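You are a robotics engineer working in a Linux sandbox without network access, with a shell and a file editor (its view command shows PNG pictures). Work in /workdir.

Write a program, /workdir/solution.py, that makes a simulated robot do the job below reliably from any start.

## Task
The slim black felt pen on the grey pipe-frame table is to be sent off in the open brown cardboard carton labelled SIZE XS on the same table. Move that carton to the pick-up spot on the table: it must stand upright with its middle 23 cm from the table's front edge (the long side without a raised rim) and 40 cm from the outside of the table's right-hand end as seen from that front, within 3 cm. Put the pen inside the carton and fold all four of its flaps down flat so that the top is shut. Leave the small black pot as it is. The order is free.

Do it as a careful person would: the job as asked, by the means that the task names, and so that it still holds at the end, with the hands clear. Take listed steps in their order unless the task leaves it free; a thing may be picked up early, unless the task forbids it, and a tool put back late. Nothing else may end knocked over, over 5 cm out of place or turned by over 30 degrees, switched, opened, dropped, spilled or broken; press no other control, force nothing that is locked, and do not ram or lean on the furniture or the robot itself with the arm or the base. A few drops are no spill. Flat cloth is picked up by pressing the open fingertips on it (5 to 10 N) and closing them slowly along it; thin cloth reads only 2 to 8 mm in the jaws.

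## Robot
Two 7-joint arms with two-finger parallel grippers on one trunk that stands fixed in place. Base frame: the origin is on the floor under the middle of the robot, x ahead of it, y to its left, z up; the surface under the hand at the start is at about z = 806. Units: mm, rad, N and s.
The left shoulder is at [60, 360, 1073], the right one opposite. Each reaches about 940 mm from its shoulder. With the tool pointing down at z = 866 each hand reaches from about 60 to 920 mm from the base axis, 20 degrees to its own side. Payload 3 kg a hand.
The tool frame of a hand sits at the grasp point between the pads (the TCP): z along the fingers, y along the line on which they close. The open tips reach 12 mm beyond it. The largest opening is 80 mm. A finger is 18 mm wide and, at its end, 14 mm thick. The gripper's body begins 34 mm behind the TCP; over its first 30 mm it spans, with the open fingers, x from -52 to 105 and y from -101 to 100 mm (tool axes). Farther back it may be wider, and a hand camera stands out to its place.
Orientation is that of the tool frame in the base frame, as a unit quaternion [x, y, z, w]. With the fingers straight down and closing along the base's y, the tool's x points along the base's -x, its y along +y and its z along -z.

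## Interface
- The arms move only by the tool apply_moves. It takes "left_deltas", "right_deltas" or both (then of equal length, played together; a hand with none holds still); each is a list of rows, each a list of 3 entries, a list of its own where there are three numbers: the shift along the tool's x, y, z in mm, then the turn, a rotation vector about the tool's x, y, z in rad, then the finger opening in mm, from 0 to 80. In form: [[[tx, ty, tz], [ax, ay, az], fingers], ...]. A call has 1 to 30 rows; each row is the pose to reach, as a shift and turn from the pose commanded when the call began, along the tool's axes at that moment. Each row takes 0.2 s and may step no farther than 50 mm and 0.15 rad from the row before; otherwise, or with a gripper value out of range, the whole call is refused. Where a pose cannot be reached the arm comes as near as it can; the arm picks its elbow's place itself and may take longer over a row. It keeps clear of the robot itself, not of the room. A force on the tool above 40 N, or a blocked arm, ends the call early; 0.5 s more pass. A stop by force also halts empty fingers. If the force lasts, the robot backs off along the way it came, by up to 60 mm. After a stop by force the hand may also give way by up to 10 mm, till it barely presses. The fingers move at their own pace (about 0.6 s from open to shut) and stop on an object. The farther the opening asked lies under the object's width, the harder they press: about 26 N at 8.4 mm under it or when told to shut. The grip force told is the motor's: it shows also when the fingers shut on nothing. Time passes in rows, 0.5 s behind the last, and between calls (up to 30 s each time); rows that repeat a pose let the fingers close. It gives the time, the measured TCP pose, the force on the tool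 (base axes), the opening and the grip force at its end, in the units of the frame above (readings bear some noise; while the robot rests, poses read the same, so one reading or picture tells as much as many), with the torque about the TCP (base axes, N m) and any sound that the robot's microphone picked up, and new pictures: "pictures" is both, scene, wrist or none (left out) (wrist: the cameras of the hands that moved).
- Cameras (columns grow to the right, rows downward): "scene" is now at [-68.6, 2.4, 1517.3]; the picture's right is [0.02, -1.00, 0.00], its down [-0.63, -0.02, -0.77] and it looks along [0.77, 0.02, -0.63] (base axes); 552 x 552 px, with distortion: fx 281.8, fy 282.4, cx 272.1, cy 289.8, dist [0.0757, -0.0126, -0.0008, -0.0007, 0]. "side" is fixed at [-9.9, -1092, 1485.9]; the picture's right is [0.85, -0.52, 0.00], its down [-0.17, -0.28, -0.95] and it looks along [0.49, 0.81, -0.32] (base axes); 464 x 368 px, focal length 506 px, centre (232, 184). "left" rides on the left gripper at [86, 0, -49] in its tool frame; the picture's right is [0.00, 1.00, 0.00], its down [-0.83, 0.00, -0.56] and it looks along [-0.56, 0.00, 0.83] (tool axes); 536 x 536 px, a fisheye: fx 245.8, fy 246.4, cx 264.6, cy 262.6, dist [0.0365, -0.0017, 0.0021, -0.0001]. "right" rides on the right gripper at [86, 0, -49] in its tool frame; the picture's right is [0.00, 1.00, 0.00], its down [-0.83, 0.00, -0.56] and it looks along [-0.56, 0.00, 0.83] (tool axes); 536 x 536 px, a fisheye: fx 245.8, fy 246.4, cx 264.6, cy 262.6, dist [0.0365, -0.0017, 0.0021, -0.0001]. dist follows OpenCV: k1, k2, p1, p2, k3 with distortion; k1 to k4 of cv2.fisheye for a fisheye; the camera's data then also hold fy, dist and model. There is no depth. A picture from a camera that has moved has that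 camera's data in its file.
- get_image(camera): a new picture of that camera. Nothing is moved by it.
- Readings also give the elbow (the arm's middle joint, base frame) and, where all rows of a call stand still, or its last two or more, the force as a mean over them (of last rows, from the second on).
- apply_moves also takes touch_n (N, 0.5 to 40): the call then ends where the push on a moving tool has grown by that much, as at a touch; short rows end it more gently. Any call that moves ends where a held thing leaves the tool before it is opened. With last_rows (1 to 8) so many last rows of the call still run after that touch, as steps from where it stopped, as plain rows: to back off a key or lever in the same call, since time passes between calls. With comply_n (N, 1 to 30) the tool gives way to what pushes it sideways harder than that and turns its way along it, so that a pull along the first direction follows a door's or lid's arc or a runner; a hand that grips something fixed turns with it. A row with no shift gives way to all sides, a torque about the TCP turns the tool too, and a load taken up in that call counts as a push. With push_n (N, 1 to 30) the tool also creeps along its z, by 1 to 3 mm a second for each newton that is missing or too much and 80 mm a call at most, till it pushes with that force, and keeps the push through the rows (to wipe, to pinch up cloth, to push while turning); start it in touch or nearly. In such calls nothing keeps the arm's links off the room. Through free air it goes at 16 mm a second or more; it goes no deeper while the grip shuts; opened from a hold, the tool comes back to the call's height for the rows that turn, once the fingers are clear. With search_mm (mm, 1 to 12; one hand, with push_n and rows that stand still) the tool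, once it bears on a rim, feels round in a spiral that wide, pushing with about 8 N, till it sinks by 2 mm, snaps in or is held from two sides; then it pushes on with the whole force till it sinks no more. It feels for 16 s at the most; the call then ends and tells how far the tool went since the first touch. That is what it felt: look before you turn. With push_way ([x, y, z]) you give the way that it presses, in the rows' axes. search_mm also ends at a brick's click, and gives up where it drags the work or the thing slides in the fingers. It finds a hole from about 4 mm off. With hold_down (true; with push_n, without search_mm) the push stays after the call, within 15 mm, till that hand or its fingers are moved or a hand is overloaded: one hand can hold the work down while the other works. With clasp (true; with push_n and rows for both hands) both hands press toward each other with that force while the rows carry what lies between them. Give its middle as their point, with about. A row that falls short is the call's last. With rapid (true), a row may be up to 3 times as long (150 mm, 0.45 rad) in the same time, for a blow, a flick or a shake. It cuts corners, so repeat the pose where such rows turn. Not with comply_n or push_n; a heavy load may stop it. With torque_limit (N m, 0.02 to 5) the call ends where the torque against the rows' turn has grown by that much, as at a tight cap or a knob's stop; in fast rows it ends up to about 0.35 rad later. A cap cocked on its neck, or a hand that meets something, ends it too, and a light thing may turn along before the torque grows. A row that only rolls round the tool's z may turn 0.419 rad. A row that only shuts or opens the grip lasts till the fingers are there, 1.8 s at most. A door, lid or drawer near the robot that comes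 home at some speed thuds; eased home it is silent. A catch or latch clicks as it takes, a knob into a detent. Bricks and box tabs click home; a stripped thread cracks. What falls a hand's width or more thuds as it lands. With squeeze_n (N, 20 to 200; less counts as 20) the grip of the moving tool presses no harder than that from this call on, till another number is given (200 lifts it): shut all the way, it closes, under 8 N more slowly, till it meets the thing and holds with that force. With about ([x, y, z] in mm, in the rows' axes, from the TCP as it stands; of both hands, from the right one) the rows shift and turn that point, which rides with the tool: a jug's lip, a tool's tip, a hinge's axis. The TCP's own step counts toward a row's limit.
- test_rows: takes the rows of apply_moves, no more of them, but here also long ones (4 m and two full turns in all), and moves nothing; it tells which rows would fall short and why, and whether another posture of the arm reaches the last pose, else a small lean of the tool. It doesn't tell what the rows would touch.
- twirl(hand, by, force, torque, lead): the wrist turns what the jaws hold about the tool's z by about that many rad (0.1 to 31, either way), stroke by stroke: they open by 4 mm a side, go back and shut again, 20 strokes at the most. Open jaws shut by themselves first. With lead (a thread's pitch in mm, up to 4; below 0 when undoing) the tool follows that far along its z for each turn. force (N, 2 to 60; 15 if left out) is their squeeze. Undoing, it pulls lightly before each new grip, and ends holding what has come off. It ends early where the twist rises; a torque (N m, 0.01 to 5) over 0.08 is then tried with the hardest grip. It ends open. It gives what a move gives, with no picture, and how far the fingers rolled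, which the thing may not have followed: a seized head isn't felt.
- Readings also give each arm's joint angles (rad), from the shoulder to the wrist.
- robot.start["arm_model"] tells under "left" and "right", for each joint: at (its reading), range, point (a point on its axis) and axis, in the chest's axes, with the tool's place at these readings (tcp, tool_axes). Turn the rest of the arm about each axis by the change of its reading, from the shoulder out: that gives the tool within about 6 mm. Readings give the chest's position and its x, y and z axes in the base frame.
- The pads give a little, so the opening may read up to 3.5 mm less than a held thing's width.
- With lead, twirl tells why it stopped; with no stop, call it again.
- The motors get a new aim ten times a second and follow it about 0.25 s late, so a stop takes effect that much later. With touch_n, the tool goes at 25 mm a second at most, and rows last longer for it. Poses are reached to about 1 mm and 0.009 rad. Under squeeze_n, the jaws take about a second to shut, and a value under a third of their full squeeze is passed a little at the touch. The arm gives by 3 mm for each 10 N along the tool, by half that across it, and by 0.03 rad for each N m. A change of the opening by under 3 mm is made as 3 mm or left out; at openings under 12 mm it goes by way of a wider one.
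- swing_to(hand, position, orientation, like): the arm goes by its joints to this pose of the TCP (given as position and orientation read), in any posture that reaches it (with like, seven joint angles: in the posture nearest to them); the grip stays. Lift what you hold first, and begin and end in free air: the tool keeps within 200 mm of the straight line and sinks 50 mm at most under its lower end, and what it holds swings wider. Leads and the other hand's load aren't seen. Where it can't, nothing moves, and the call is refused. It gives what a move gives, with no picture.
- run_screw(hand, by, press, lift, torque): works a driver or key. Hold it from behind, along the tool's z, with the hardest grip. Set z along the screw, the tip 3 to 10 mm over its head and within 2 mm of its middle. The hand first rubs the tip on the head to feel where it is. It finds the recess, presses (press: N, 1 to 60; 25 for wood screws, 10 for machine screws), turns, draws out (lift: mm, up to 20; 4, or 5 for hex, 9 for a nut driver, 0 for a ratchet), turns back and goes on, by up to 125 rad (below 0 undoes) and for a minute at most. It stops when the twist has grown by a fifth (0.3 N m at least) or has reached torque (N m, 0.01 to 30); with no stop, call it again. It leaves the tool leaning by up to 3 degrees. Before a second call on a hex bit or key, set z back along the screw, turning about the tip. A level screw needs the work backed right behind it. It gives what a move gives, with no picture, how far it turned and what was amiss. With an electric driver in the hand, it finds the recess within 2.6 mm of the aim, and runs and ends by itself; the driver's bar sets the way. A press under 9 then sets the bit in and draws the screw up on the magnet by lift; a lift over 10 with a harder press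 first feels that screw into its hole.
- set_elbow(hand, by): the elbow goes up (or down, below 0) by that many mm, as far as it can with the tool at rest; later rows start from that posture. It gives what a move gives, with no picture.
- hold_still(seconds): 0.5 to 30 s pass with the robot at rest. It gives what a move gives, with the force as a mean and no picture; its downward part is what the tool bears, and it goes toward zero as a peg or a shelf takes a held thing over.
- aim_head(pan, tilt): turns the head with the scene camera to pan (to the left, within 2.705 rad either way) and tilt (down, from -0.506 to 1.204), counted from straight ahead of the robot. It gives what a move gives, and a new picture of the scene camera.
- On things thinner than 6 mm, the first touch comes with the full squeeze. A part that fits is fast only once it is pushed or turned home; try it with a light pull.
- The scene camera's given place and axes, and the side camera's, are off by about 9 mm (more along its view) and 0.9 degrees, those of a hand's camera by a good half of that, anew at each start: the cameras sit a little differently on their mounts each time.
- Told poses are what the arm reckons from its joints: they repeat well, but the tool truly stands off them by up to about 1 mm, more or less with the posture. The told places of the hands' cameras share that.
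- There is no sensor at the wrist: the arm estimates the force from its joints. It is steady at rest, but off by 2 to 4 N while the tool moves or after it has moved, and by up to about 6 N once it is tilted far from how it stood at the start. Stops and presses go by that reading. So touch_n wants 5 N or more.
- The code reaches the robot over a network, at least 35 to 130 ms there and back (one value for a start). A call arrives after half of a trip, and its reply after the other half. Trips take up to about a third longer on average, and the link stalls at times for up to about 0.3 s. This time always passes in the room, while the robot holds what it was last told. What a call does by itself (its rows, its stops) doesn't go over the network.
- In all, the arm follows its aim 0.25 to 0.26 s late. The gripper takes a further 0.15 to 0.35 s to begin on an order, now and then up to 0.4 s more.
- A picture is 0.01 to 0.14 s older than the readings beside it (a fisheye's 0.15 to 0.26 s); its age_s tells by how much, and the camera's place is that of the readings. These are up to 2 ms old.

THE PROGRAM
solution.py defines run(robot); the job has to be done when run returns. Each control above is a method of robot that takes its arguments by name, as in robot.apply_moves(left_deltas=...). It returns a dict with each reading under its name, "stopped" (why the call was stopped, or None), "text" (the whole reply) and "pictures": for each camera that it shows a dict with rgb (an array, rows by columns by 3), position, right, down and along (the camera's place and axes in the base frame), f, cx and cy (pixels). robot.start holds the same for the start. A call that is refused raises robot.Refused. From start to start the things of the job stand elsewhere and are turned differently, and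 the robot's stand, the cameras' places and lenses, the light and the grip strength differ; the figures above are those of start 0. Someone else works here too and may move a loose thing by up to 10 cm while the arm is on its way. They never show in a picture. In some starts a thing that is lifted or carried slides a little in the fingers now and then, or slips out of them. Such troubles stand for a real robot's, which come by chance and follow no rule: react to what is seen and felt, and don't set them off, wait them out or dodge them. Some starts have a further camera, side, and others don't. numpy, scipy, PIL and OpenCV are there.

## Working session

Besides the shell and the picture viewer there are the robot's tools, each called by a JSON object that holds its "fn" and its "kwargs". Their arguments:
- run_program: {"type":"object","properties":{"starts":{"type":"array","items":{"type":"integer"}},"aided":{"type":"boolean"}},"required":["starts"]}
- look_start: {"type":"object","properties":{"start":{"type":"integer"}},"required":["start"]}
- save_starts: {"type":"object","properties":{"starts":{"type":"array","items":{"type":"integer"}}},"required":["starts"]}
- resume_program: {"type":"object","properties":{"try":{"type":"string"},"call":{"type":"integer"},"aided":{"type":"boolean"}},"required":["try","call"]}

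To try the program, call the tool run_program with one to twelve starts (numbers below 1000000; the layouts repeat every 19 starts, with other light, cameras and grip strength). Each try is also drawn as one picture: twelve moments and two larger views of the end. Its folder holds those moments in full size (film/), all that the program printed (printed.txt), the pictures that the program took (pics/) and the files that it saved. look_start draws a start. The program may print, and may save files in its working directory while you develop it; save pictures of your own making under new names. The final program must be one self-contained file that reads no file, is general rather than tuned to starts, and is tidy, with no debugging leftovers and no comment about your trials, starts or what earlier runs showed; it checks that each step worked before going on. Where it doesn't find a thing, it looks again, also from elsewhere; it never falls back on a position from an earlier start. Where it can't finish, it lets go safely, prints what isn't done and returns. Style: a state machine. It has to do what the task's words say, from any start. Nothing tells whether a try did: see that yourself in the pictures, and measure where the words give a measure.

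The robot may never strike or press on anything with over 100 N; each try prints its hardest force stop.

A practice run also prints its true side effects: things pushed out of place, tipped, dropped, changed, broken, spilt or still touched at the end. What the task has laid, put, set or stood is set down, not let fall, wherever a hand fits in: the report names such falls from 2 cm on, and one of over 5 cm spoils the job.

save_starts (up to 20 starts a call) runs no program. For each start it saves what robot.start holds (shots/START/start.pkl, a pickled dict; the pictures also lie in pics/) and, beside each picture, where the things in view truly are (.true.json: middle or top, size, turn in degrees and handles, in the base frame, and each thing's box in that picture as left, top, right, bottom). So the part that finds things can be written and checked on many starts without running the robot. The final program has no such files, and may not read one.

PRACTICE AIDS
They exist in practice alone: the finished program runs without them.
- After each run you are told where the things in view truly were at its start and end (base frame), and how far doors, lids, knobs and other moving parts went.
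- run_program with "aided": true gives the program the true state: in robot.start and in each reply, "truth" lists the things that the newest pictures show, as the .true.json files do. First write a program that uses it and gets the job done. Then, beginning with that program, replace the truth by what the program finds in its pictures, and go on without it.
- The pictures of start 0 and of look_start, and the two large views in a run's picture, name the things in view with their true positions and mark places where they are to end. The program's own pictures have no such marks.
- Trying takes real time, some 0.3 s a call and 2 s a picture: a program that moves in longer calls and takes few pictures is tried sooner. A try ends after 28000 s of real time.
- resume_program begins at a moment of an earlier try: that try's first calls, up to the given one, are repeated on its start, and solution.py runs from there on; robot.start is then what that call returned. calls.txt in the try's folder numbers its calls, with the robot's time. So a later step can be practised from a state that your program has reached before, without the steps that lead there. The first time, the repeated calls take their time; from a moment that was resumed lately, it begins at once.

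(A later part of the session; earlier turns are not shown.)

{"fn": "run_program", "kwargs": {"starts": [21,24,26,28,31,33], "aided": true}}

```text
start 21: the program ran to its end; ended at 147 s after 97 calls; force stops 0; side effects: none; picture: runs/010_start21/film.png
truly, at the start (base frame, mm): packing carton middle [735.0, -35.0, 913.0], turned -90.0 degrees; pipe table top [630.0, -170.0, 806.0], turned -90.0 degrees; slim felt pen middle [670.0, 390.0, 813.0], turned -50.0 degrees; left flap middle [735.0, 179.0, 1003.0], turned to 198.1 degrees (shut 0.0, open 112.0); right flap middle [735.0, -249.0, 1003.0], turned to 198.1 degrees (shut 0.0, open 112.0); front flap middle [588.0, -35.0, 1076.0], turned to 114.0 degrees (shut 0.0, open 112.0); back flap middle [882.0, -35.0, 1076.0], turned to 114.0 degrees (shut 0.0, open 112.0)
truly, at the end (base frame, mm): packing carton middle [631.0, -53.0, 913.0], turned -90.0 degrees; pipe table top [630.0, -170.0, 806.0], turned -90.0 degrees; slim felt pen middle [665.0, 477.0, 813.0], turned -49.0 degrees; left flap middle [631.0, 46.0, 1019.0], turned to -0.0 degrees (shut 0.0, open 112.0); right flap middle [631.0, -153.0, 1019.0], turned to -0.0 degrees (shut 0.0, open 112.0); front flap middle [570.0, -53.0, 1023.0], turned to -0.0 degrees (shut 0.0, open 112.0); back flap middle [692.0, -53.0, 1023.0], turned to -0.0 degrees (shut 0.0, open 112.0)
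truly, parts that move: left flap turns from 0 (shut) to 112 (open) degrees: 198.1 at the start, -0 to 198.3 on the way, -0 at the end; right flap turns from 0 (shut) to 112 (open) degrees: 198.1 at the start, -0 to 198.4 on the way, -0 at the end; front flap turns from 0 (shut) to 112 (open) degrees: 114 at the start, -0 to 118.9 on the way, -0 at the end; back flap turns from 0 (shut) to 112 (open) degrees: 114 at the start, -0 to 114.3 on the way, -0 at the end
'right': -0.0, 'front': 118.9, 'back': -0.0} [665.0, 477.0, 813.0]
  t=125.9 right [ 666.9  -52.2 1245.6] err [-0.1  0.8 -0.4] 0.004 F [1.4, 1.6, -0.8] w 0.0 q [0.333, 0.527, 0.234, 0.881, -0.119, 1.745, -1.056]
swing 128.4 [479.8, -330.1, 1290.3] [0.066, -0.398, 0.002, 1.922, 0.005, 1.62, 0.07]
  t=129.7 left [ 480.2  330.6 1289.8] err [ 0.2  0.6 -0.2] 0.002 F [0.0, -0.9, 0.3] w 79.9 q [0.075, -0.398, -0.003, 1.922, -0.002, 1.62, 0.072]
  t=129.7 right [ 480.  -330.3 1290.2] err [ 0.  -0.3  0.2] 0.005 F [0.6, 1.9, 0.1] w 79.7 q [0.066, -0.398, 0.005, 1.92, -0.002, 1.62, 0.072]
## back shut [631.0, -53.0, 913.0] -90.0 0 {'left': -0.0, 'right': -0.0, 'front': 118.9, 'back': -0.0} [665.0, 477.0, 813.0]
  t=132.5 right [ 411.9  -52.7 1149.8] err [-1.3  0.3 -1. ] 0.009 F [0.5, -0.8, -1.0] w 0.0 q [0.201, -0.496, 0.522, 2.384, 0.03, 0.935, 0.681]
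  t=133.7 right [ 428.   -53.3 1107.3] err [ 0.2 -0.3 -0.9] 0.006 F [-0.3, 0.2, 0.8] w 0.0 q [0.173, -0.415, 0.545, 2.429, 0.0, 0.82, 0.7]
  t=137.9 right [ 596.6  -53.1 1081.2] err [ 0.2 -0.1  0.5] 0.006 F [-0.4, 0.3, -0.1] w 0.0 q [0.12, 0.229, 0.436, 1.77, -0.103, 1.171, 0.592]
## front swept [631.0, -53.0, 913.0] -90.0 0 {'left': -0.0, 'right': -0.0, 'front': 24.3, 'back': -0.0} [665.0, 477.0, 813.0]
  t=139.8 right [ 595.3  -53.4 1043.7] err [ 0.3 -0.4 -0.3] 0.005 F [-0.6, 0.6, 0.6] w 0.0 q [0.126, 0.25, 0.428, 1.841, -0.113, 1.073, 0.593]
STOP stopped in row 8 (right hand): the force on the tool changed by as much as was asked; the commanded pose now lies on the row's line, as far along as the tool got
  t=142.0 right [ 595.5  -53.  1037.4] err [0.5 0.  7.4] 0.005 F [1.0, 0.4, 0.9] w 0.0 q [0.127, 0.255, 0.426, 1.85, -0.117, 1.058, 0.595]
## front pressed [631.0, -53.0, 913.0] -90.0 0 {'left': -0.0, 'right': -0.0, 'front': -0.0, 'back': -0.0} [665.0, 477.0, 813.0]
  t=143.9 right [ 595.1  -52.9 1246.1] err [0.1 0.1 0.1] 0.007 F [0.7, 1.0, -1.2] w 0.0 q [0.161, 0.229, 0.431, 1.344, -0.096, 1.593, 0.585]
swing 145.8 [479.2, -330.5, 1289.5] [0.054, -0.403, 0.01, 1.927, 0.007, 1.614, 0.065]
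  t=147.1 left [ 480.   330.  1289.8] err [ 0.   0.  -0.2] 0.002 F [0.1, -1.0, -0.8] w 79.9 q [0.075, -0.398, -0.003, 1.922, -0.002, 1.62, 0.072]
  t=147.1 right [ 480.5 -329.7 1290.2] err [0.5 0.3 0.2] 0.0 F [0.0, 1.3, -0.5] w 79.9 q [0.054, -0.396, 0.014, 1.92, 0.005, 1.618, 0.068]
## front shut [631.0, -53.0, 913.0] -90.0 0 {'left': -0.0, 'right': -0.0, 'front': -0.0, 'back': -0.0} [665.0, 477.0, 813.0]
goal [630. -50.   0.]

start 24: the program ran to its end; ended at 144 s after 97 calls; force stops 0; side effects: none; picture: runs/010_start24/film.png
truly, at the start (base frame, mm): packing carton middle [554.0, -236.0, 913.0], turned -90.0 degrees; pipe table top [580.0, -220.0, 806.0], turned -90.0 degrees; slim felt pen middle [426.0, 532.0, 813.0], turned 40.0 degrees; left flap middle [554.0, -22.0, 1003.0], turned to 198.1 degrees (shut 0.0, open 112.0); right flap middle [554.0, -450.0, 1003.0], turned to 198.1 degrees (shut 0.0, open 112.0); front flap middle [407.0, -236.0, 1076.0], turned to 114.0 degrees (shut 0.0, open 112.0); back flap middle [701.0, -236.0, 1076.0], turned to 114.0 degrees (shut 0.0, open 112.0)
truly, at the end (base frame, mm): packing carton middle [580.0, -105.0, 913.0], turned -90.0 degrees; slim felt pen middle [592.0, -67.0, 819.0], turned 0.0 degrees; left flap middle [580.0, -5.0, 1019.0], turned to -0.0 degrees (shut 0.0, open 112.0); right flap middle [580.0, -204.0, 1019.0], turned to -0.0 degrees (shut 0.0, open 112.0); front flap middle [519.0, -105.0, 1023.0], turned to -0.0 degrees (shut 0.0, open 112.0); back flap middle [641.0, -105.0, 1023.0], turned to -0.0 degrees (shut 0.0, open 112.0)
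truly, parts that move: left flap turns from 0 (shut) to 112 (open) degrees: 198.1 at the start, -0 to 198.2 on the way, -0 at the end; right flap turns from 0 (shut) to 112 (open) degrees: 198.1 at the start, -0 to 198.4 on the way, -0 at the end; front flap turns from 0 (shut) to 112 (open) degrees: 114 at the start, -0 to 114.4 on the way, -0 at the end; back flap turns from 0 (shut) to 112 (open) degrees: 114 at the start, -0 to 114.3 on the way, -0 at the end
'front': 114.4, 'back': -0.0} [592.0, -67.0, 819.0]
  t=123.7 right [ 617.2 -106.5 1245.7] err [ 1.2 -1.5 -0.3] 0.005 F [-0.5, 1.3, 0.7] w 0.0 q [0.274, 0.192, 0.175, 1.375, -0.026, 1.578, -1.124]
swing 126.0 [479.8, -330.2, 1290.2] [0.045, -0.398, 0.019, 1.92, 0.007, 1.621, 0.068]
  t=127.3 left [ 480.   329.7 1289.9] err [ 0.  -0.3 -0.1] 0.008 F [-0.9, 0.4, 0.1] w 80.0 q [0.063, -0.401, 0.009, 1.925, -0.002, 1.614, 0.073]
  t=127.3 right [ 480.  -330.1 1290.3] err [ 0.  -0.1  0.3] 0.007 F [-0.3, 0.0, 1.2] w 79.6 q [0.047, -0.396, 0.019, 1.918, 0.007, 1.621, 0.058]
## back shut [580.0, -105.0, 913.0] -90.0 0 {'left': -0.0, 'right': -0.0, 'front': 114.4, 'back': -0.0} [592.0, -67.0, 819.0]
  t=129.6 right [ 373.  -104.3 1158.3] err [0.4 0.7 0.3] 0.007 F [0.1, -0.7, 1.7] w 0.0 q [0.215, -0.682, 0.447, 2.484, 0.152, 1.077, 0.546]
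  t=131.1 right [ 384.7 -105.  1113.7] err [ 0.9  0.  -0.7] 0.006 F [0.9, 1.3, 1.1] w 0.0 q [0.206, -0.627, 0.468, 2.56, 0.152, 0.948, 0.541]
  t=135.0 right [ 545.3 -105.9 1080.2] err [-0.1 -0.9 -0.5] 0.002 F [-2.1, -0.1, 1.2] w 0.0 q [0.087, -0.007, 0.393, 2.053, 0.005, 1.096, 0.48]
## front swept [580.0, -105.0, 913.0] -90.0 0 {'left': -0.0, 'right': -0.0, 'front': 24.0, 'back': -0.0} [592.0, -67.0, 819.0]
  t=136.8 right [ 543.7 -104.6 1044.7] err [-0.3  0.4  0.7] 0.002 F [-0.7, -0.5, 1.3] w 0.0 q [0.094, 0.026, 0.393, 2.108, -0.01, 1.007, 0.494]
STOP stopped in row 7 (right hand): the force on the tool changed by as much as was asked; the commanded pose now lies on the row's line, as far along as the tool got
  t=138.9 right [ 543.8 -105.5 1037.4] err [-0.2 -0.5  7.4] 0.002 F [-1.0, -0.6, 2.8] w 0.0 q [0.096, 0.035, 0.393, 2.121, -0.014, 0.99, 0.496]
## front pressed [580.0, -105.0, 913.0] -90.0 0 {'left': -0.0, 'right': -0.0, 'front': -0.0, 'back': -0.0} [592.0, -67.0, 819.0]
  t=140.7 right [ 544.5 -103.7 1245.8] err [ 0.5  1.3 -0.2] 0.009 F [-0.8, 0.7, 0.7] w 0.0 q [0.099, -0.03, 0.38, 1.651, 0.009, 1.525, 0.48]
swing 142.2 [479.2, -330.0, 1290.4] [0.063, -0.398, 0.005, 1.92, 0.002, 1.621, 0.07]
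  t=143.4 left [ 479.8  330.4 1290.2] err [-0.2  0.4  0.2] 0.008 F [1.0, -1.7, -1.9] w 80.0 q [0.063, -0.401, 0.007, 1.925, -0.002, 1.614, 0.072]
  t=143.4 right [ 480.6 -329.8 1290. ] err [0.6 0.2 0. ] 0.002 F [0.2, -0.5, 1.4] w 79.6 q [0.063, -0.396, 0.007, 1.92, 0.0, 1.618, 0.07]
## front shut [580.0, -105.0, 913.0] -90.0 0 {'left': -0.0, 'right': -0.0, 'front': -0.0, 'back': -0.0} [592.0, -67.0, 819.0]
goal [ 580. -100.    0.]

start 26: the program ran to its end; ended at 139 s after 97 calls; force stops 0; side effects: none; picture: runs/010_start26/film.png
truly, at the start (base frame, mm): packing carton middle [698.0, -116.0, 913.0], turned -90.0 degrees; pipe table top [630.0, -220.0, 806.0], turned -90.0 degrees; slim felt pen middle [535.0, 350.0, 813.0], turned -153.0 degrees; left flap middle [698.0, 98.0, 1003.0], turned to 198.1 degrees (shut 0.0, open 112.0); right flap middle [698.0, -330.0, 1003.0], turned to 198.1 degrees (shut 0.0, open 112.0); front flap middle [551.0, -116.0, 1076.0], turned to 114.0 degrees (shut 0.0, open 112.0); back flap middle [845.0, -116.0, 1076.0], turned to 114.0 degrees (shut 0.0, open 112.0)
truly, at the end (base frame, mm): packing carton middle [630.0, -100.0, 913.0], turned -90.0 degrees; slim felt pen middle [642.0, -62.0, 819.0], turned 180.0 degrees; left flap middle [630.0, -1.0, 1019.0], turned to -0.0 degrees (shut 0.0, open 112.0); right flap middle [630.0, -200.0, 1019.0], turned to -0.0 degrees (shut 0.0, open 112.0); front flap middle [569.0, -100.0, 1023.0], turned to -0.0 degrees (shut 0.0, open 112.0); back flap middle [691.0, -100.0, 1023.0], turned to -0.0 degrees (shut 0.0, open 112.0)
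truly, parts that move: left flap turns from 0 (shut) to 112 (open) degrees: 198.1 at the start, -0 to 198.2 on the way, -0 at the end; right flap turns from 0 (shut) to 112 (open) degrees: 198.1 at the start, -0 to 198.4 on the way, -0 at the end; front flap turns from 0 (shut) to 112 (open) degrees: 114 at the start, -0 to 122.3 on the way, -0 at the end; back flap turns from 0 (shut) to 112 (open) degrees: 114 at the start, -0 to 114.3 on the way, -0 at the end
': 122.3, 'back': -0.0} [642.0, -62.0, 819.0]
  t=118.9 right [ 666.1 -100.5 1245.7] err [ 0.1 -0.5 -0.3] 0.008 F [-0.6, 0.4, -1.4] w 0.0 q [0.267, 0.403, 0.197, 1.073, -0.072, 1.677, -1.126]
swing 121.3 [479.8, -330.2, 1289.7] [0.054, -0.401, 0.014, 1.927, 0.005, 1.614, 0.07]
  t=122.5 left [ 479.8  330.5 1290.3] err [-0.2  0.5  0.3] 0.006 F [-1.4, -1.4, 0.8] w 80.0 q [0.07, -0.396, 0.0, 1.918, 0.0, 1.623, 0.066]
  t=122.5 right [ 480.1 -330.2 1290.6] err [ 0.1 -0.2  0.6] 0.007 F [-2.4, 2.0, -0.4] w 79.5 q [0.056, -0.394, 0.012, 1.916, 0.005, 1.625, 0.061]
## back shut [630.0, -100.0, 913.0] -90.0 0 {'left': -0.0, 'right': -0.0, 'front': 122.3, 'back': -0.0} [642.0, -62.0, 819.0]
  t=124.9 right [ 404.4  -99.1 1144.7] err [-0.4  0.9 -0.1] 0.006 F [-1.4, 0.3, 1.6] w 0.0 q [0.185, -0.639, 0.483, 2.527, 0.068, 0.878, 0.599]
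  t=126.3 right [ 422.5 -100.3 1103.5] err [ 0.7 -0.3  0.3] 0.009 F [-2.0, 0.4, 0.5] w 0.0 q [0.159, -0.553, 0.501, 2.58, 0.054, 0.738, 0.599]
  t=130.4 right [ 595.3 -100.9 1080.8] err [-0.1 -0.9  0.1] 0.008 F [-0.8, -0.2, 0.9] w 0.0 q [0.075, 0.145, 0.396, 1.873, -0.068, 1.134, 0.501]
## front swept [630.0, -100.0, 913.0] -90.0 0 {'left': -0.0, 'right': -0.0, 'front': 24.1, 'back': -0.0} [642.0, -62.0, 819.0]
  t=132.2 right [ 593.9  -99.8 1043.2] err [-0.1  0.2 -0.8] 0.007 F [-0.6, -0.2, 1.1] w 0.0 q [0.08, 0.175, 0.391, 1.934, -0.07, 1.047, 0.504]
STOP stopped in row 8 (right hand): the force on the tool changed by as much as was asked; the commanded pose now lies on the row's line, as far along as the tool got
  t=134.3 right [ 594.3  -99.6 1037.5] err [0.3 0.4 7.5] 0.003 F [-1.1, -0.4, 0.8] w 0.0 q [0.084, 0.183, 0.389, 1.939, -0.08, 1.037, 0.506]
## front pressed [630.0, -100.0, 913.0] -90.0 0 {'left': -0.0, 'right': -0.0, 'front': -0.0, 'back': -0.0} [642.0, -62.0, 819.0]
  t=136.2 right [ 593.6  -99.7 1245.5] err [-0.4  0.3 -0.5] 0.003 F [-1.7, 1.1, -1.7] w 0.0 q [0.099, 0.131, 0.389, 1.464, -0.049, 1.557, 0.483]
swing 137.8 [479.4, -330.2, 1290.4] [0.045, -0.401, 0.017, 1.922, 0.01, 1.618, 0.061]
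  t=139.1 left [ 479.7  330.3 1290.2] err [-0.3  0.3  0.2] 0.004 F [-0.5, -1.4, 0.2] w 80.0 q [0.07, -0.401, 0.002, 1.923, 0.0, 1.618, 0.073]
  t=139.1 right [ 480.6 -329.5 1289.9] err [ 0.6  0.5 -0.1] 0.006 F [-1.4, 0.0, -0.5] w 80.0 q [0.047, -0.396, 0.021, 1.92, 0.002, 1.618, 0.065]
## front shut [630.0, -100.0, 913.0] -90.0 0 {'left': -0.0, 'right': -0.0, 'front': -0.0, 'back': -0.0} [642.0, -62.0, 819.0]
goal [ 630. -100.    0.]

start 28: the program ran to its end; ended at 147 s after 97 calls; force stops 0; side effects: none; picture: runs/010_start28/film.png
truly, at the start (base frame, mm): packing carton middle [534.0, 83.0, 913.0], turned -90.0 degrees; pipe table top [630.0, -120.0, 806.0], turned -90.0 degrees; slim felt pen middle [638.0, 483.0, 813.0], turned 132.0 degrees; left flap middle [534.0, 297.0, 1003.0], turned to 198.1 degrees (shut 0.0, open 112.0); right flap middle [534.0, -131.0, 1003.0], turned to 198.1 degrees (shut 0.0, open 112.0); front flap middle [387.0, 83.0, 1076.0], turned to 114.0 degrees (shut 0.0, open 112.0); back flap middle [681.0, 83.0, 1076.0], turned to 114.0 degrees (shut 0.0, open 112.0)
truly, at the end (base frame, mm): packing carton middle [631.0, -1.0, 913.0], turned -90.0 degrees; slim felt pen middle [644.0, 38.0, 819.0], turned 180.0 degrees; left flap middle [631.0, 99.0, 1019.0], turned to -0.0 degrees (shut 0.0, open 112.0); right flap middle [631.0, -100.0, 1019.0], turned to -0.0 degrees (shut 0.0, open 112.0); front flap middle [570.0, -1.0, 1023.0], turned to -0.0 degrees (shut 0.0, open 112.0); back flap middle [692.0, -1.0, 1023.0], turned to -0.0 degrees (shut 0.0, open 112.0)
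truly, parts that move: left flap turns from 0 (shut) to 112 (open) degrees: 198.1 at the start, -0 to 198.2 on the way, -0 at the end; right flap turns from 0 (shut) to 112 (open) degrees: 198.1 at the start, -0 to 198.4 on the way, -0 at the end; front flap turns from 0 (shut) to 112 (open) degrees: 114 at the start, -0 to 117.1 on the way, -0 at the end; back flap turns from 0 (shut) to 112 (open) degrees: 114 at the start, -0 to 114.3 on the way, -0 at the end
0.0, 'right': -0.0, 'front': 117.1, 'back': -0.0} [644.0, 38.0, 819.0]
  t=123.0 right [ 664.9   -1.1 1240. ] err [-2.1 -0.1 -6. ] 0.01 F [2.3, 1.6, -1.7] w 0.0 q [0.476, 0.782, 0.188, 0.452, -0.138, 1.911, -1.012]
swing 126.2 [480.0, -330.3, 1290.6] [0.073, -0.398, 0.0, 1.92, -0.002, 1.62, 0.072]
  t=127.4 left [ 479.9  330.1 1290.2] err [-0.1  0.1  0.2] 0.002 F [1.0, -1.4, 0.2] w 79.7 q [0.066, -0.398, 0.003, 1.92, 0.002, 1.621, 0.07]
  t=127.4 right [ 479.9 -329.8 1289.3] err [-0.1  0.2 -0.7] 0.003 F [0.8, -0.1, -1.2] w 79.9 q [0.073, -0.398, 0.0, 1.922, -0.002, 1.62, 0.072]
## back shut [631.0, -1.0, 913.0] -90.0 0 {'left': -0.0, 'right': -0.0, 'front': 117.1, 'back': -0.0} [644.0, 38.0, 819.0]
  t=130.4 right [ 418.6    0.1 1154.6] err [1.3 1.1 0.8] 0.009 F [2.3, 0.8, 0.2] w 0.0 q [0.213, -0.342, 0.578, 2.227, -0.024, 0.984, 0.799]
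  t=131.8 right [ 430.4   -1.7 1111.5] err [-0.2 -0.7  0.8] 0.003 F [-0.5, 2.2, -1.5] w 0.0 q [0.19, -0.279, 0.6, 2.286, -0.072, 0.878, 0.831]
  t=135.8 right [ 595.8   -0.9 1079.9] err [-0.6  0.1 -0.8] 0.008 F [1.4, 2.2, 0.7] w 0.0 q [0.168, 0.328, 0.489, 1.648, -0.166, 1.211, 0.691]
## front swept [631.0, -1.0, 913.0] -90.0 0 {'left': -0.0, 'right': -0.0, 'front': 23.6, 'back': -0.0} [644.0, 38.0, 819.0]
  t=137.6 right [ 595.5    0.  1043.8] err [ 0.5  1.  -0.2] 0.005 F [-0.1, 0.7, 0.9] w 0.0 q [0.173, 0.351, 0.476, 1.712, -0.173, 1.122, 0.698]
STOP stopped in row 9 (right hand): the force on the tool changed by as much as was asked; the commanded pose now lies on the row's line, as far along as the tool got
  t=140.0 right [ 595.7   -1.  1037.7] err [0.7 0.  7.7] 0.005 F [1.4, 0.4, 1.1] w 0.0 q [0.173, 0.354, 0.475, 1.724, -0.175, 1.107, 0.698]
## front pressed [631.0, -1.0, 913.0] -90.0 0 {'left': -0.0, 'right': -0.0, 'front': -0.0, 'back': -0.0} [644.0, 38.0, 819.0]
  t=141.8 right [ 593.8   -0.4 1245.7] err [-1.2  0.6 -0.3] 0.006 F [0.8, 1.2, -1.0] w 0.0 q [0.234, 0.342, 0.478, 1.197, -0.159, 1.632, 0.681]
swing 144.5 [480.5, -329.2, 1290.2] [0.061, -0.398, 0.01, 1.922, 0.003, 1.616, 0.072]
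  t=146.6 left [ 479.8  330.  1290.3] err [-0.2  0.   0.3] 0.002 F [1.5, -0.6, 0.3] w 79.7 q [0.066, -0.396, 0.003, 1.92, 0.002, 1.621, 0.07]
  t=146.6 right [ 478.9 -331.3 1289.6] err [-1.1 -1.3 -0.4] 0.004 F [1.2, 0.2, -1.6] w 79.9 q [0.059, -0.398, 0.007, 1.922, 0.002, 1.623, 0.068]
## front shut [631.0, -1.0, 913.0] -90.0 0 {'left': -0.0, 'right': -0.0, 'front': -0.0, 'back': -0.0} [644.0, 38.0, 819.0]
goal [630.   0.   0.]

start 31: the program ran to its end; ended at 153 s after 97 calls; force stops 0; side effects: none; picture: runs/010_start31/film.png
truly, at the start (base frame, mm): packing carton middle [701.0, -252.0, 913.0], turned -90.0 degrees; slim felt pen middle [469.0, 339.0, 813.0], turned 96.0 degrees; left flap middle [701.0, -38.0, 1003.0], turned to 198.1 degrees (shut 0.0, open 112.0); right flap middle [701.0, -466.0, 1003.0], turned to 198.1 degrees (shut 0.0, open 112.0); front flap middle [554.0, -252.0, 1076.0], turned to 114.0 degrees (shut 0.0, open 112.0); back flap middle [848.0, -252.0, 1076.0], turned to 114.0 degrees (shut 0.0, open 112.0)
truly, at the end (base frame, mm): packing carton middle [631.0, -52.0, 913.0], turned -90.0 degrees; slim felt pen middle [643.0, -15.0, 819.0], turned -180.0 degrees; left flap middle [631.0, 48.0, 1019.0], turned to -0.0 degrees (shut 0.0, open 112.0); right flap middle [630.0, -151.0, 1019.0], turned to -0.0 degrees (shut 0.0, open 112.0); front flap middle [570.0, -51.0, 1023.0], turned to -0.0 degrees (shut 0.0, open 112.0); back flap middle [692.0, -52.0, 1023.0], turned to -0.0 degrees (shut 0.0, open 112.0)
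truly, parts that move: left flap turns from 0 (shut) to 112 (open) degrees: 198.1 at the start, -0 to 198.3 on the way, -0 at the end; right flap turns from 0 (shut) to 112 (open) degrees: 198.1 at the start, -0 to 198.5 on the way, -0 at the end; front flap turns from 0 (shut) to 112 (open) degrees: 114 at the start, -0 to 120.3 on the way, -0 at the end; back flap turns from 0 (shut) to 112 (open) degrees: 114 at the start, -0 to 114.4 on the way, -0 at the end
 -0.0, 'front': 120.3, 'back': -0.0} [643.0, -15.0, 819.0]
  t=130.7 right [ 665.2  -51.4 1246.2] err [-1.8  0.6  0.2] 0.009 F [0.1, 0.0, 0.6] w 0.0 q [0.339, 0.51, 0.227, 0.908, -0.117, 1.73, -1.051]
swing 133.1 [480.3, -330.3, 1290.5] [0.073, -0.4, -0.002, 1.922, 0.0, 1.618, 0.075]
  t=134.5 left [ 480.   330.1 1289.7] err [ 0.   0.1 -0.3] 0.005 F [-0.7, -0.4, 0.3] w 79.8 q [0.068, -0.401, 0.003, 1.925, -0.002, 1.614, 0.07]
  t=134.5 right [ 479.6 -329.6 1289.8] err [-0.4  0.4 -0.2] 0.006 F [0.8, -0.1, 0.8] w 79.6 q [0.075, -0.4, -0.002, 1.923, -0.002, 1.618, 0.068]
## back shut [631.0, -52.0, 913.0] -90.0 0 {'left': -0.0, 'right': -0.0, 'front': 120.3, 'back': -0.0} [643.0, -15.0, 819.0]
  t=137.2 right [ 410.3  -51.4 1148.3] err [ 0.2  0.6 -0.1] 0.008 F [1.1, -0.6, 0.2] w 0.0 q [0.202, -0.501, 0.529, 2.393, 0.023, 0.923, 0.698]
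  t=138.4 right [ 426.1  -52.3 1106.6] err [ 0.4 -0.3  0.4] 0.005 F [-0.1, 1.1, 0.5] w 0.0 q [0.173, -0.431, 0.553, 2.452, -0.007, 0.785, 0.723]
  t=142.6 right [ 596.5  -51.6 1081.5] err [0.1 0.4 0.8] 0.007 F [-1.0, 0.0, -0.8] w 0.0 q [0.12, 0.225, 0.44, 1.773, -0.11, 1.162, 0.592]
## front swept [631.0, -52.0, 913.0] -90.0 0 {'left': -0.0, 'right': -0.0, 'front': 23.9, 'back': -0.0} [643.0, -15.0, 819.0]
  t=144.5 right [ 594.9  -52.  1043. ] err [-0.1  0.  -1. ] 0.008 F [0.1, -1.1, 0.1] w 0.0 q [0.124, 0.251, 0.431, 1.84, -0.112, 1.072, 0.593]
STOP stopped in row 7 (right hand): the force on the tool changed by as much as was asked; the commanded pose now lies on the row's line, as far along as the tool got
  t=146.6 right [ 595.3  -52.1 1037.5] err [ 0.3 -0.1  7.5] 0.007 F [-0.3, 0.4, 1.2] w 0.0 q [0.129, 0.26, 0.428, 1.843, -0.122, 1.066, 0.609]
## front pressed [631.0, -52.0, 913.0] -90.0 0 {'left': -0.0, 'right': -0.0, 'front': -0.0, 'back': -0.0} [643.0, -15.0, 819.0]
  t=148.5 right [ 594.5  -53.1 1246.2] err [-0.5 -1.1  0.2] 0.006 F [0.7, -0.8, 0.4] w 0.0 q [0.155, 0.222, 0.433, 1.354, -0.094, 1.583, 0.574]
swing 151.0 [480.8, -329.3, 1290.4] [0.052, -0.398, 0.017, 1.92, 0.002, 1.616, 0.066]
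  t=153.1 left [ 479.8  330.  1289.9] err [-0.2  0.  -0.1] 0.005 F [-0.4, -0.6, -0.1] w 79.8 q [0.068, -0.401, 0.003, 1.925, -0.002, 1.614, 0.07]
  t=153.1 right [ 479.3 -330.3 1289.3] err [-0.7 -0.3 -0.7] 0.009 F [0.3, 0.0, -0.2] w 80.0 q [0.051, -0.4, 0.014, 1.925, 0.01, 1.62, 0.07]
## front shut [631.0, -52.0, 913.0] -90.0 0 {'left': -0.0, 'right': -0.0, 'front': -0.0, 'back': -0.0} [643.0, -15.0, 819.0]
goal [630. -50.   0.]

start 33: the program ran to its end; ended at 145 s after 97 calls; force stops 0; side effects: none; picture: runs/010_start33/film.png
truly, at the start (base frame, mm): packing carton middle [542.0, -172.0, 913.0], turned -90.0 degrees; pipe table top [580.0, -170.0, 806.0], turned -90.0 degrees; slim felt pen middle [475.0, 562.0, 813.0], turned 0.0 degrees; left flap middle [542.0, 42.0, 1003.0], turned to 198.1 degrees (shut 0.0, open 112.0); right flap middle [542.0, -386.0, 1003.0], turned to 198.1 degrees (shut 0.0, open 112.0); front flap middle [395.0, -172.0, 1076.0], turned to 114.0 degrees (shut 0.0, open 112.0); back flap middle [689.0, -172.0, 1076.0], turned to 114.0 degrees (shut 0.0, open 112.0)
truly, at the end (base frame, mm): packing carton middle [580.0, -54.0, 913.0], turned -90.0 degrees; slim felt pen middle [592.0, -15.0, 819.0], turned 0.0 degrees; left flap middle [580.0, 46.0, 1019.0], turned to -0.0 degrees (shut 0.0, open 112.0); right flap middle [581.0, -153.0, 1019.0], turned to -0.0 degrees (shut 0.0, open 112.0); front flap middle [519.0, -54.0, 1023.0], turned to -0.0 degrees (shut 0.0, open 112.0); back flap middle [641.0, -53.0, 1023.0], turned to -0.0 degrees (shut 0.0, open 112.0)
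truly, parts that move: left flap turns from 0 (shut) to 112 (open) degrees: 198.1 at the start, -0 to 198.2 on the way, -0 at the end; right flap turns from 0 (shut) to 112 (open) degrees: 198.1 at the start, -0 to 198.4 on the way, -0 at the end; front flap turns from 0 (shut) to 112 (open) degrees: 114 at the start, -0 to 114.4 on the way, -0 at the end; back flap turns from 0 (shut) to 112 (open) degrees: 114 at the start, -0 to 114.3 on the way, -0 at the end
'right': -0.0, 'front': 114.4, 'back': -0.0} [592.0, -15.0, 819.0]
  t=124.1 right [ 616.1  -53.8 1245.7] err [ 0.1  0.2 -0.3] 0.004 F [1.8, 0.3, -0.3] w 0.0 q [0.326, 0.288, 0.225, 1.243, -0.068, 1.62, -1.03]
swing 126.4 [479.9, -330.3, 1290.0] [0.061, -0.401, 0.007, 1.925, 0.005, 1.614, 0.07]
  t=127.7 left [ 480.2  330.1 1290. ] err [0.2 0.1 0. ] 0.002 F [1.9, 0.4, 1.8] w 79.6 q [0.073, -0.398, -0.002, 1.92, -0.002, 1.62, 0.072]
  t=127.7 right [ 480.  -329.8 1289.9] err [ 0.   0.2 -0.1] 0.009 F [0.1, -0.2, -0.9] w 79.9 q [0.063, -0.396, 0.009, 1.918, 0.0, 1.623, 0.066]
## back shut [580.0, -54.0, 913.0] -90.0 0 {'left': -0.0, 'right': -0.0, 'front': 114.4, 'back': -0.0} [592.0, -15.0, 819.0]
  t=130.4 right [ 373.1  -53.2 1158.2] err [0.5 0.8 0.2] 0.005 F [-0.3, -0.7, 2.1] w 0.0 q [0.229, -0.567, 0.522, 2.382, 0.12, 1.072, 0.663]
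  t=131.8 right [ 383.5  -53.7 1115.2] err [-0.3  0.3  0.8] 0.005 F [-0.1, 0.3, 2.9] w 0.0 q [0.22, -0.517, 0.541, 2.459, 0.119, 0.946, 0.665]
  t=135.8 right [ 545.9  -54.3 1080. ] err [ 0.5 -0.3 -0.7] 0.007 F [-0.2, 0.4, 1.4] w 0.0 q [0.115, 0.079, 0.457, 1.958, -0.038, 1.112, 0.583]
## front swept [580.0, -54.0, 913.0] -90.0 0 {'left': -0.0, 'right': -0.0, 'front': 23.9, 'back': -0.0} [592.0, -15.0, 819.0]
  t=137.6 right [ 544.   -53.3 1044.8] err [0.  0.7 0.8] 0.008 F [1.1, 0.1, 0.0] w 0.0 q [0.126, 0.11, 0.454, 2.012, -0.065, 1.03, 0.614]
STOP stopped in row 8 (right hand): the force on the tool changed by as much as was asked; the commanded pose now lies on the row's line, as far along as the tool got
  t=139.8 right [ 543.8  -54.7 1037.2] err [-0.2 -0.7  7.2] 0.006 F [2.7, -0.3, 1.9] w 0.0 q [0.124, 0.117, 0.452, 2.025, -0.059, 1.014, 0.609]
## front pressed [580.0, -54.0, 913.0] -90.0 0 {'left': -0.0, 'right': -0.0, 'front': -0.0, 'back': -0.0} [592.0, -15.0, 819.0]
  t=141.7 right [ 544.1  -54.1 1246.3] err [ 0.1 -0.1  0.3] 0.007 F [-1.0, -0.1, -0.1] w 0.0 q [0.133, 0.051, 0.447, 1.562, -0.021, 1.531, 0.574]
swing 143.3 [479.6, -331.1, 1290.7] [0.056, -0.398, 0.01, 1.918, 0.007, 1.623, 0.068]
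  t=144.6 left [ 480.1  330.  1290.3] err [0.1 0.  0.3] 0.002 F [0.8, 0.1, 1.5] w 79.6 q [0.073, -0.398, -0.002, 1.92, -0.002, 1.62, 0.072]
  t=144.6 right [ 480.3 -328.8 1289.8] err [ 0.3  1.2 -0.2] 0.007 F [0.6, -0.2, 0.3] w 79.6 q [0.058, -0.4, 0.012, 1.923, 0.005, 1.614, 0.065]
## front shut [580.0, -54.0, 913.0] -90.0 0 {'left': -0.0, 'right': -0.0, 'front': -0.0, 'back': -0.0} [592.0, -15.0, 819.0]
goal [580. -50.   0.]
```

```bash
cd /workdir; grep -vE "^STOP" runs/010_start21/printed.txt | sed -e "s/'//g" -e 's/err \[[^]]*\]//' -e 's/ q \[.*//' | cut -c1-150 | sed -n 21,34p; for s in 21 24 26 28 31 33; do echo $s $(grep -E "^## (pen in|left swept|right swept|back swept|front swept)" runs/010_start$s/printed.txt | sed -e 's/{.*//' -e 's/, 913.0//'); done
```

```text
  t=17.5 right [ 630.2 -191.  1190. ]  0.005 F [0.1, 1.9, -0.9] w 79.9
  t=20.9 left [ 481.2  330.9 1288.4]  0.008 F [-0.3, -2.0, -0.8] w 79.9
  t=20.9 right [ 480.3 -331.1 1288.7]  0.006 F [1.0, 1.7, -1.1] w 79.9
## moved [631.0, -50.0, 913.0] -90.0 0 {left: 198.2, right: 198.2, front: 114.1, back: 114.1} [670.0, 390.0, 813.0]
  t=25.0 left [668.  390.5 951.5]  0.003 F [0.1, -0.6, 0.9] w 79.9
## pen hover [631.0, -50.0, 913.0] -90.0 0 {left: 198.2, right: 198.2, front: 114.1, back: 114.1} [670.0, 390.0, 813.0]
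  t=27.1 left [670.4 390.  847.1]  0.005 F [-0.3, -1.7, 0.1] w 79.9
  t=29.2 left [670.7 390.3 829.7]  0.011 F [-0.9, -1.2, -0.1] w 79.9
  t=30.7 left [669.4 389.9 821. ]  0.008 F [-0.6, -1.0, -0.7] w 0.0
grip 21.9
  t=32.1 left [669.3 389.9 851.6]  0.004 F [0.7, -1.0, -1.4] w 0.0
  t=35.5 left [ 671.   389.6 1189.7]  0.007 F [-0.4, -0.5, -1.0] w 0.0
## lifted [631.0, -50.0, 913.0] -90.0 0 {left: 198.2, right: 198.2, front: 114.1, back: 114.1} [665.0, 477.0, 813.0]
SHORT clock: 39.8
21 ## pen in [631.0, -50.0] -90.0 0 ## left swept [631.0, -54.0] -90.0 0 ## right swept [631.0, -53.0] -90.0 0 ## back swept [631.0, -53.0] -90.0 0 ## front swept [631.0, -53.0] -90.0 0
24 ## pen in [579.0, -100.0] -90.0 0 ## left swept [580.0, -106.0] -90.0 0 ## right swept [580.0, -105.0] -90.0 0 ## back swept [580.0, -105.0] -90.0 0 ## front swept [580.0, -105.0] -90.0 0
26 ## pen in [630.0, -100.0] -90.0 0 ## left swept [630.0, -101.0] -90.0 0 ## right swept [630.0, -100.0] -90.0 0 ## back swept [630.0, -100.0] -90.0 0 ## front swept [630.0, -100.0] -90.0 0
28 ## pen in [631.0, 1.0] -90.0 0 ## left swept [631.0, -1.0] -90.0 0 ## right swept [631.0, -1.0] -90.0 0 ## back swept [631.0, -1.0] -90.0 0 ## front swept [631.0, -1.0] -90.0 0
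31 ## pen in [631.0, -51.0] -90.0 0 ## left swept [631.0, -52.0] -90.0 0 ## right swept [631.0, -52.0] -90.0 0 ## back swept [631.0, -52.0] -90.0 0 ## front swept [631.0, -52.0] -90.0 0
33 ## pen in [580.0, -50.0] -90.0 0 ## left swept [580.0, -55.0] -90.0 0 ## right swept [580.0, -54.0] -90.0 0 ## back swept [580.0, -54.0] -90.0 0 ## front swept [580.0, -54.0] -90.0 0
```

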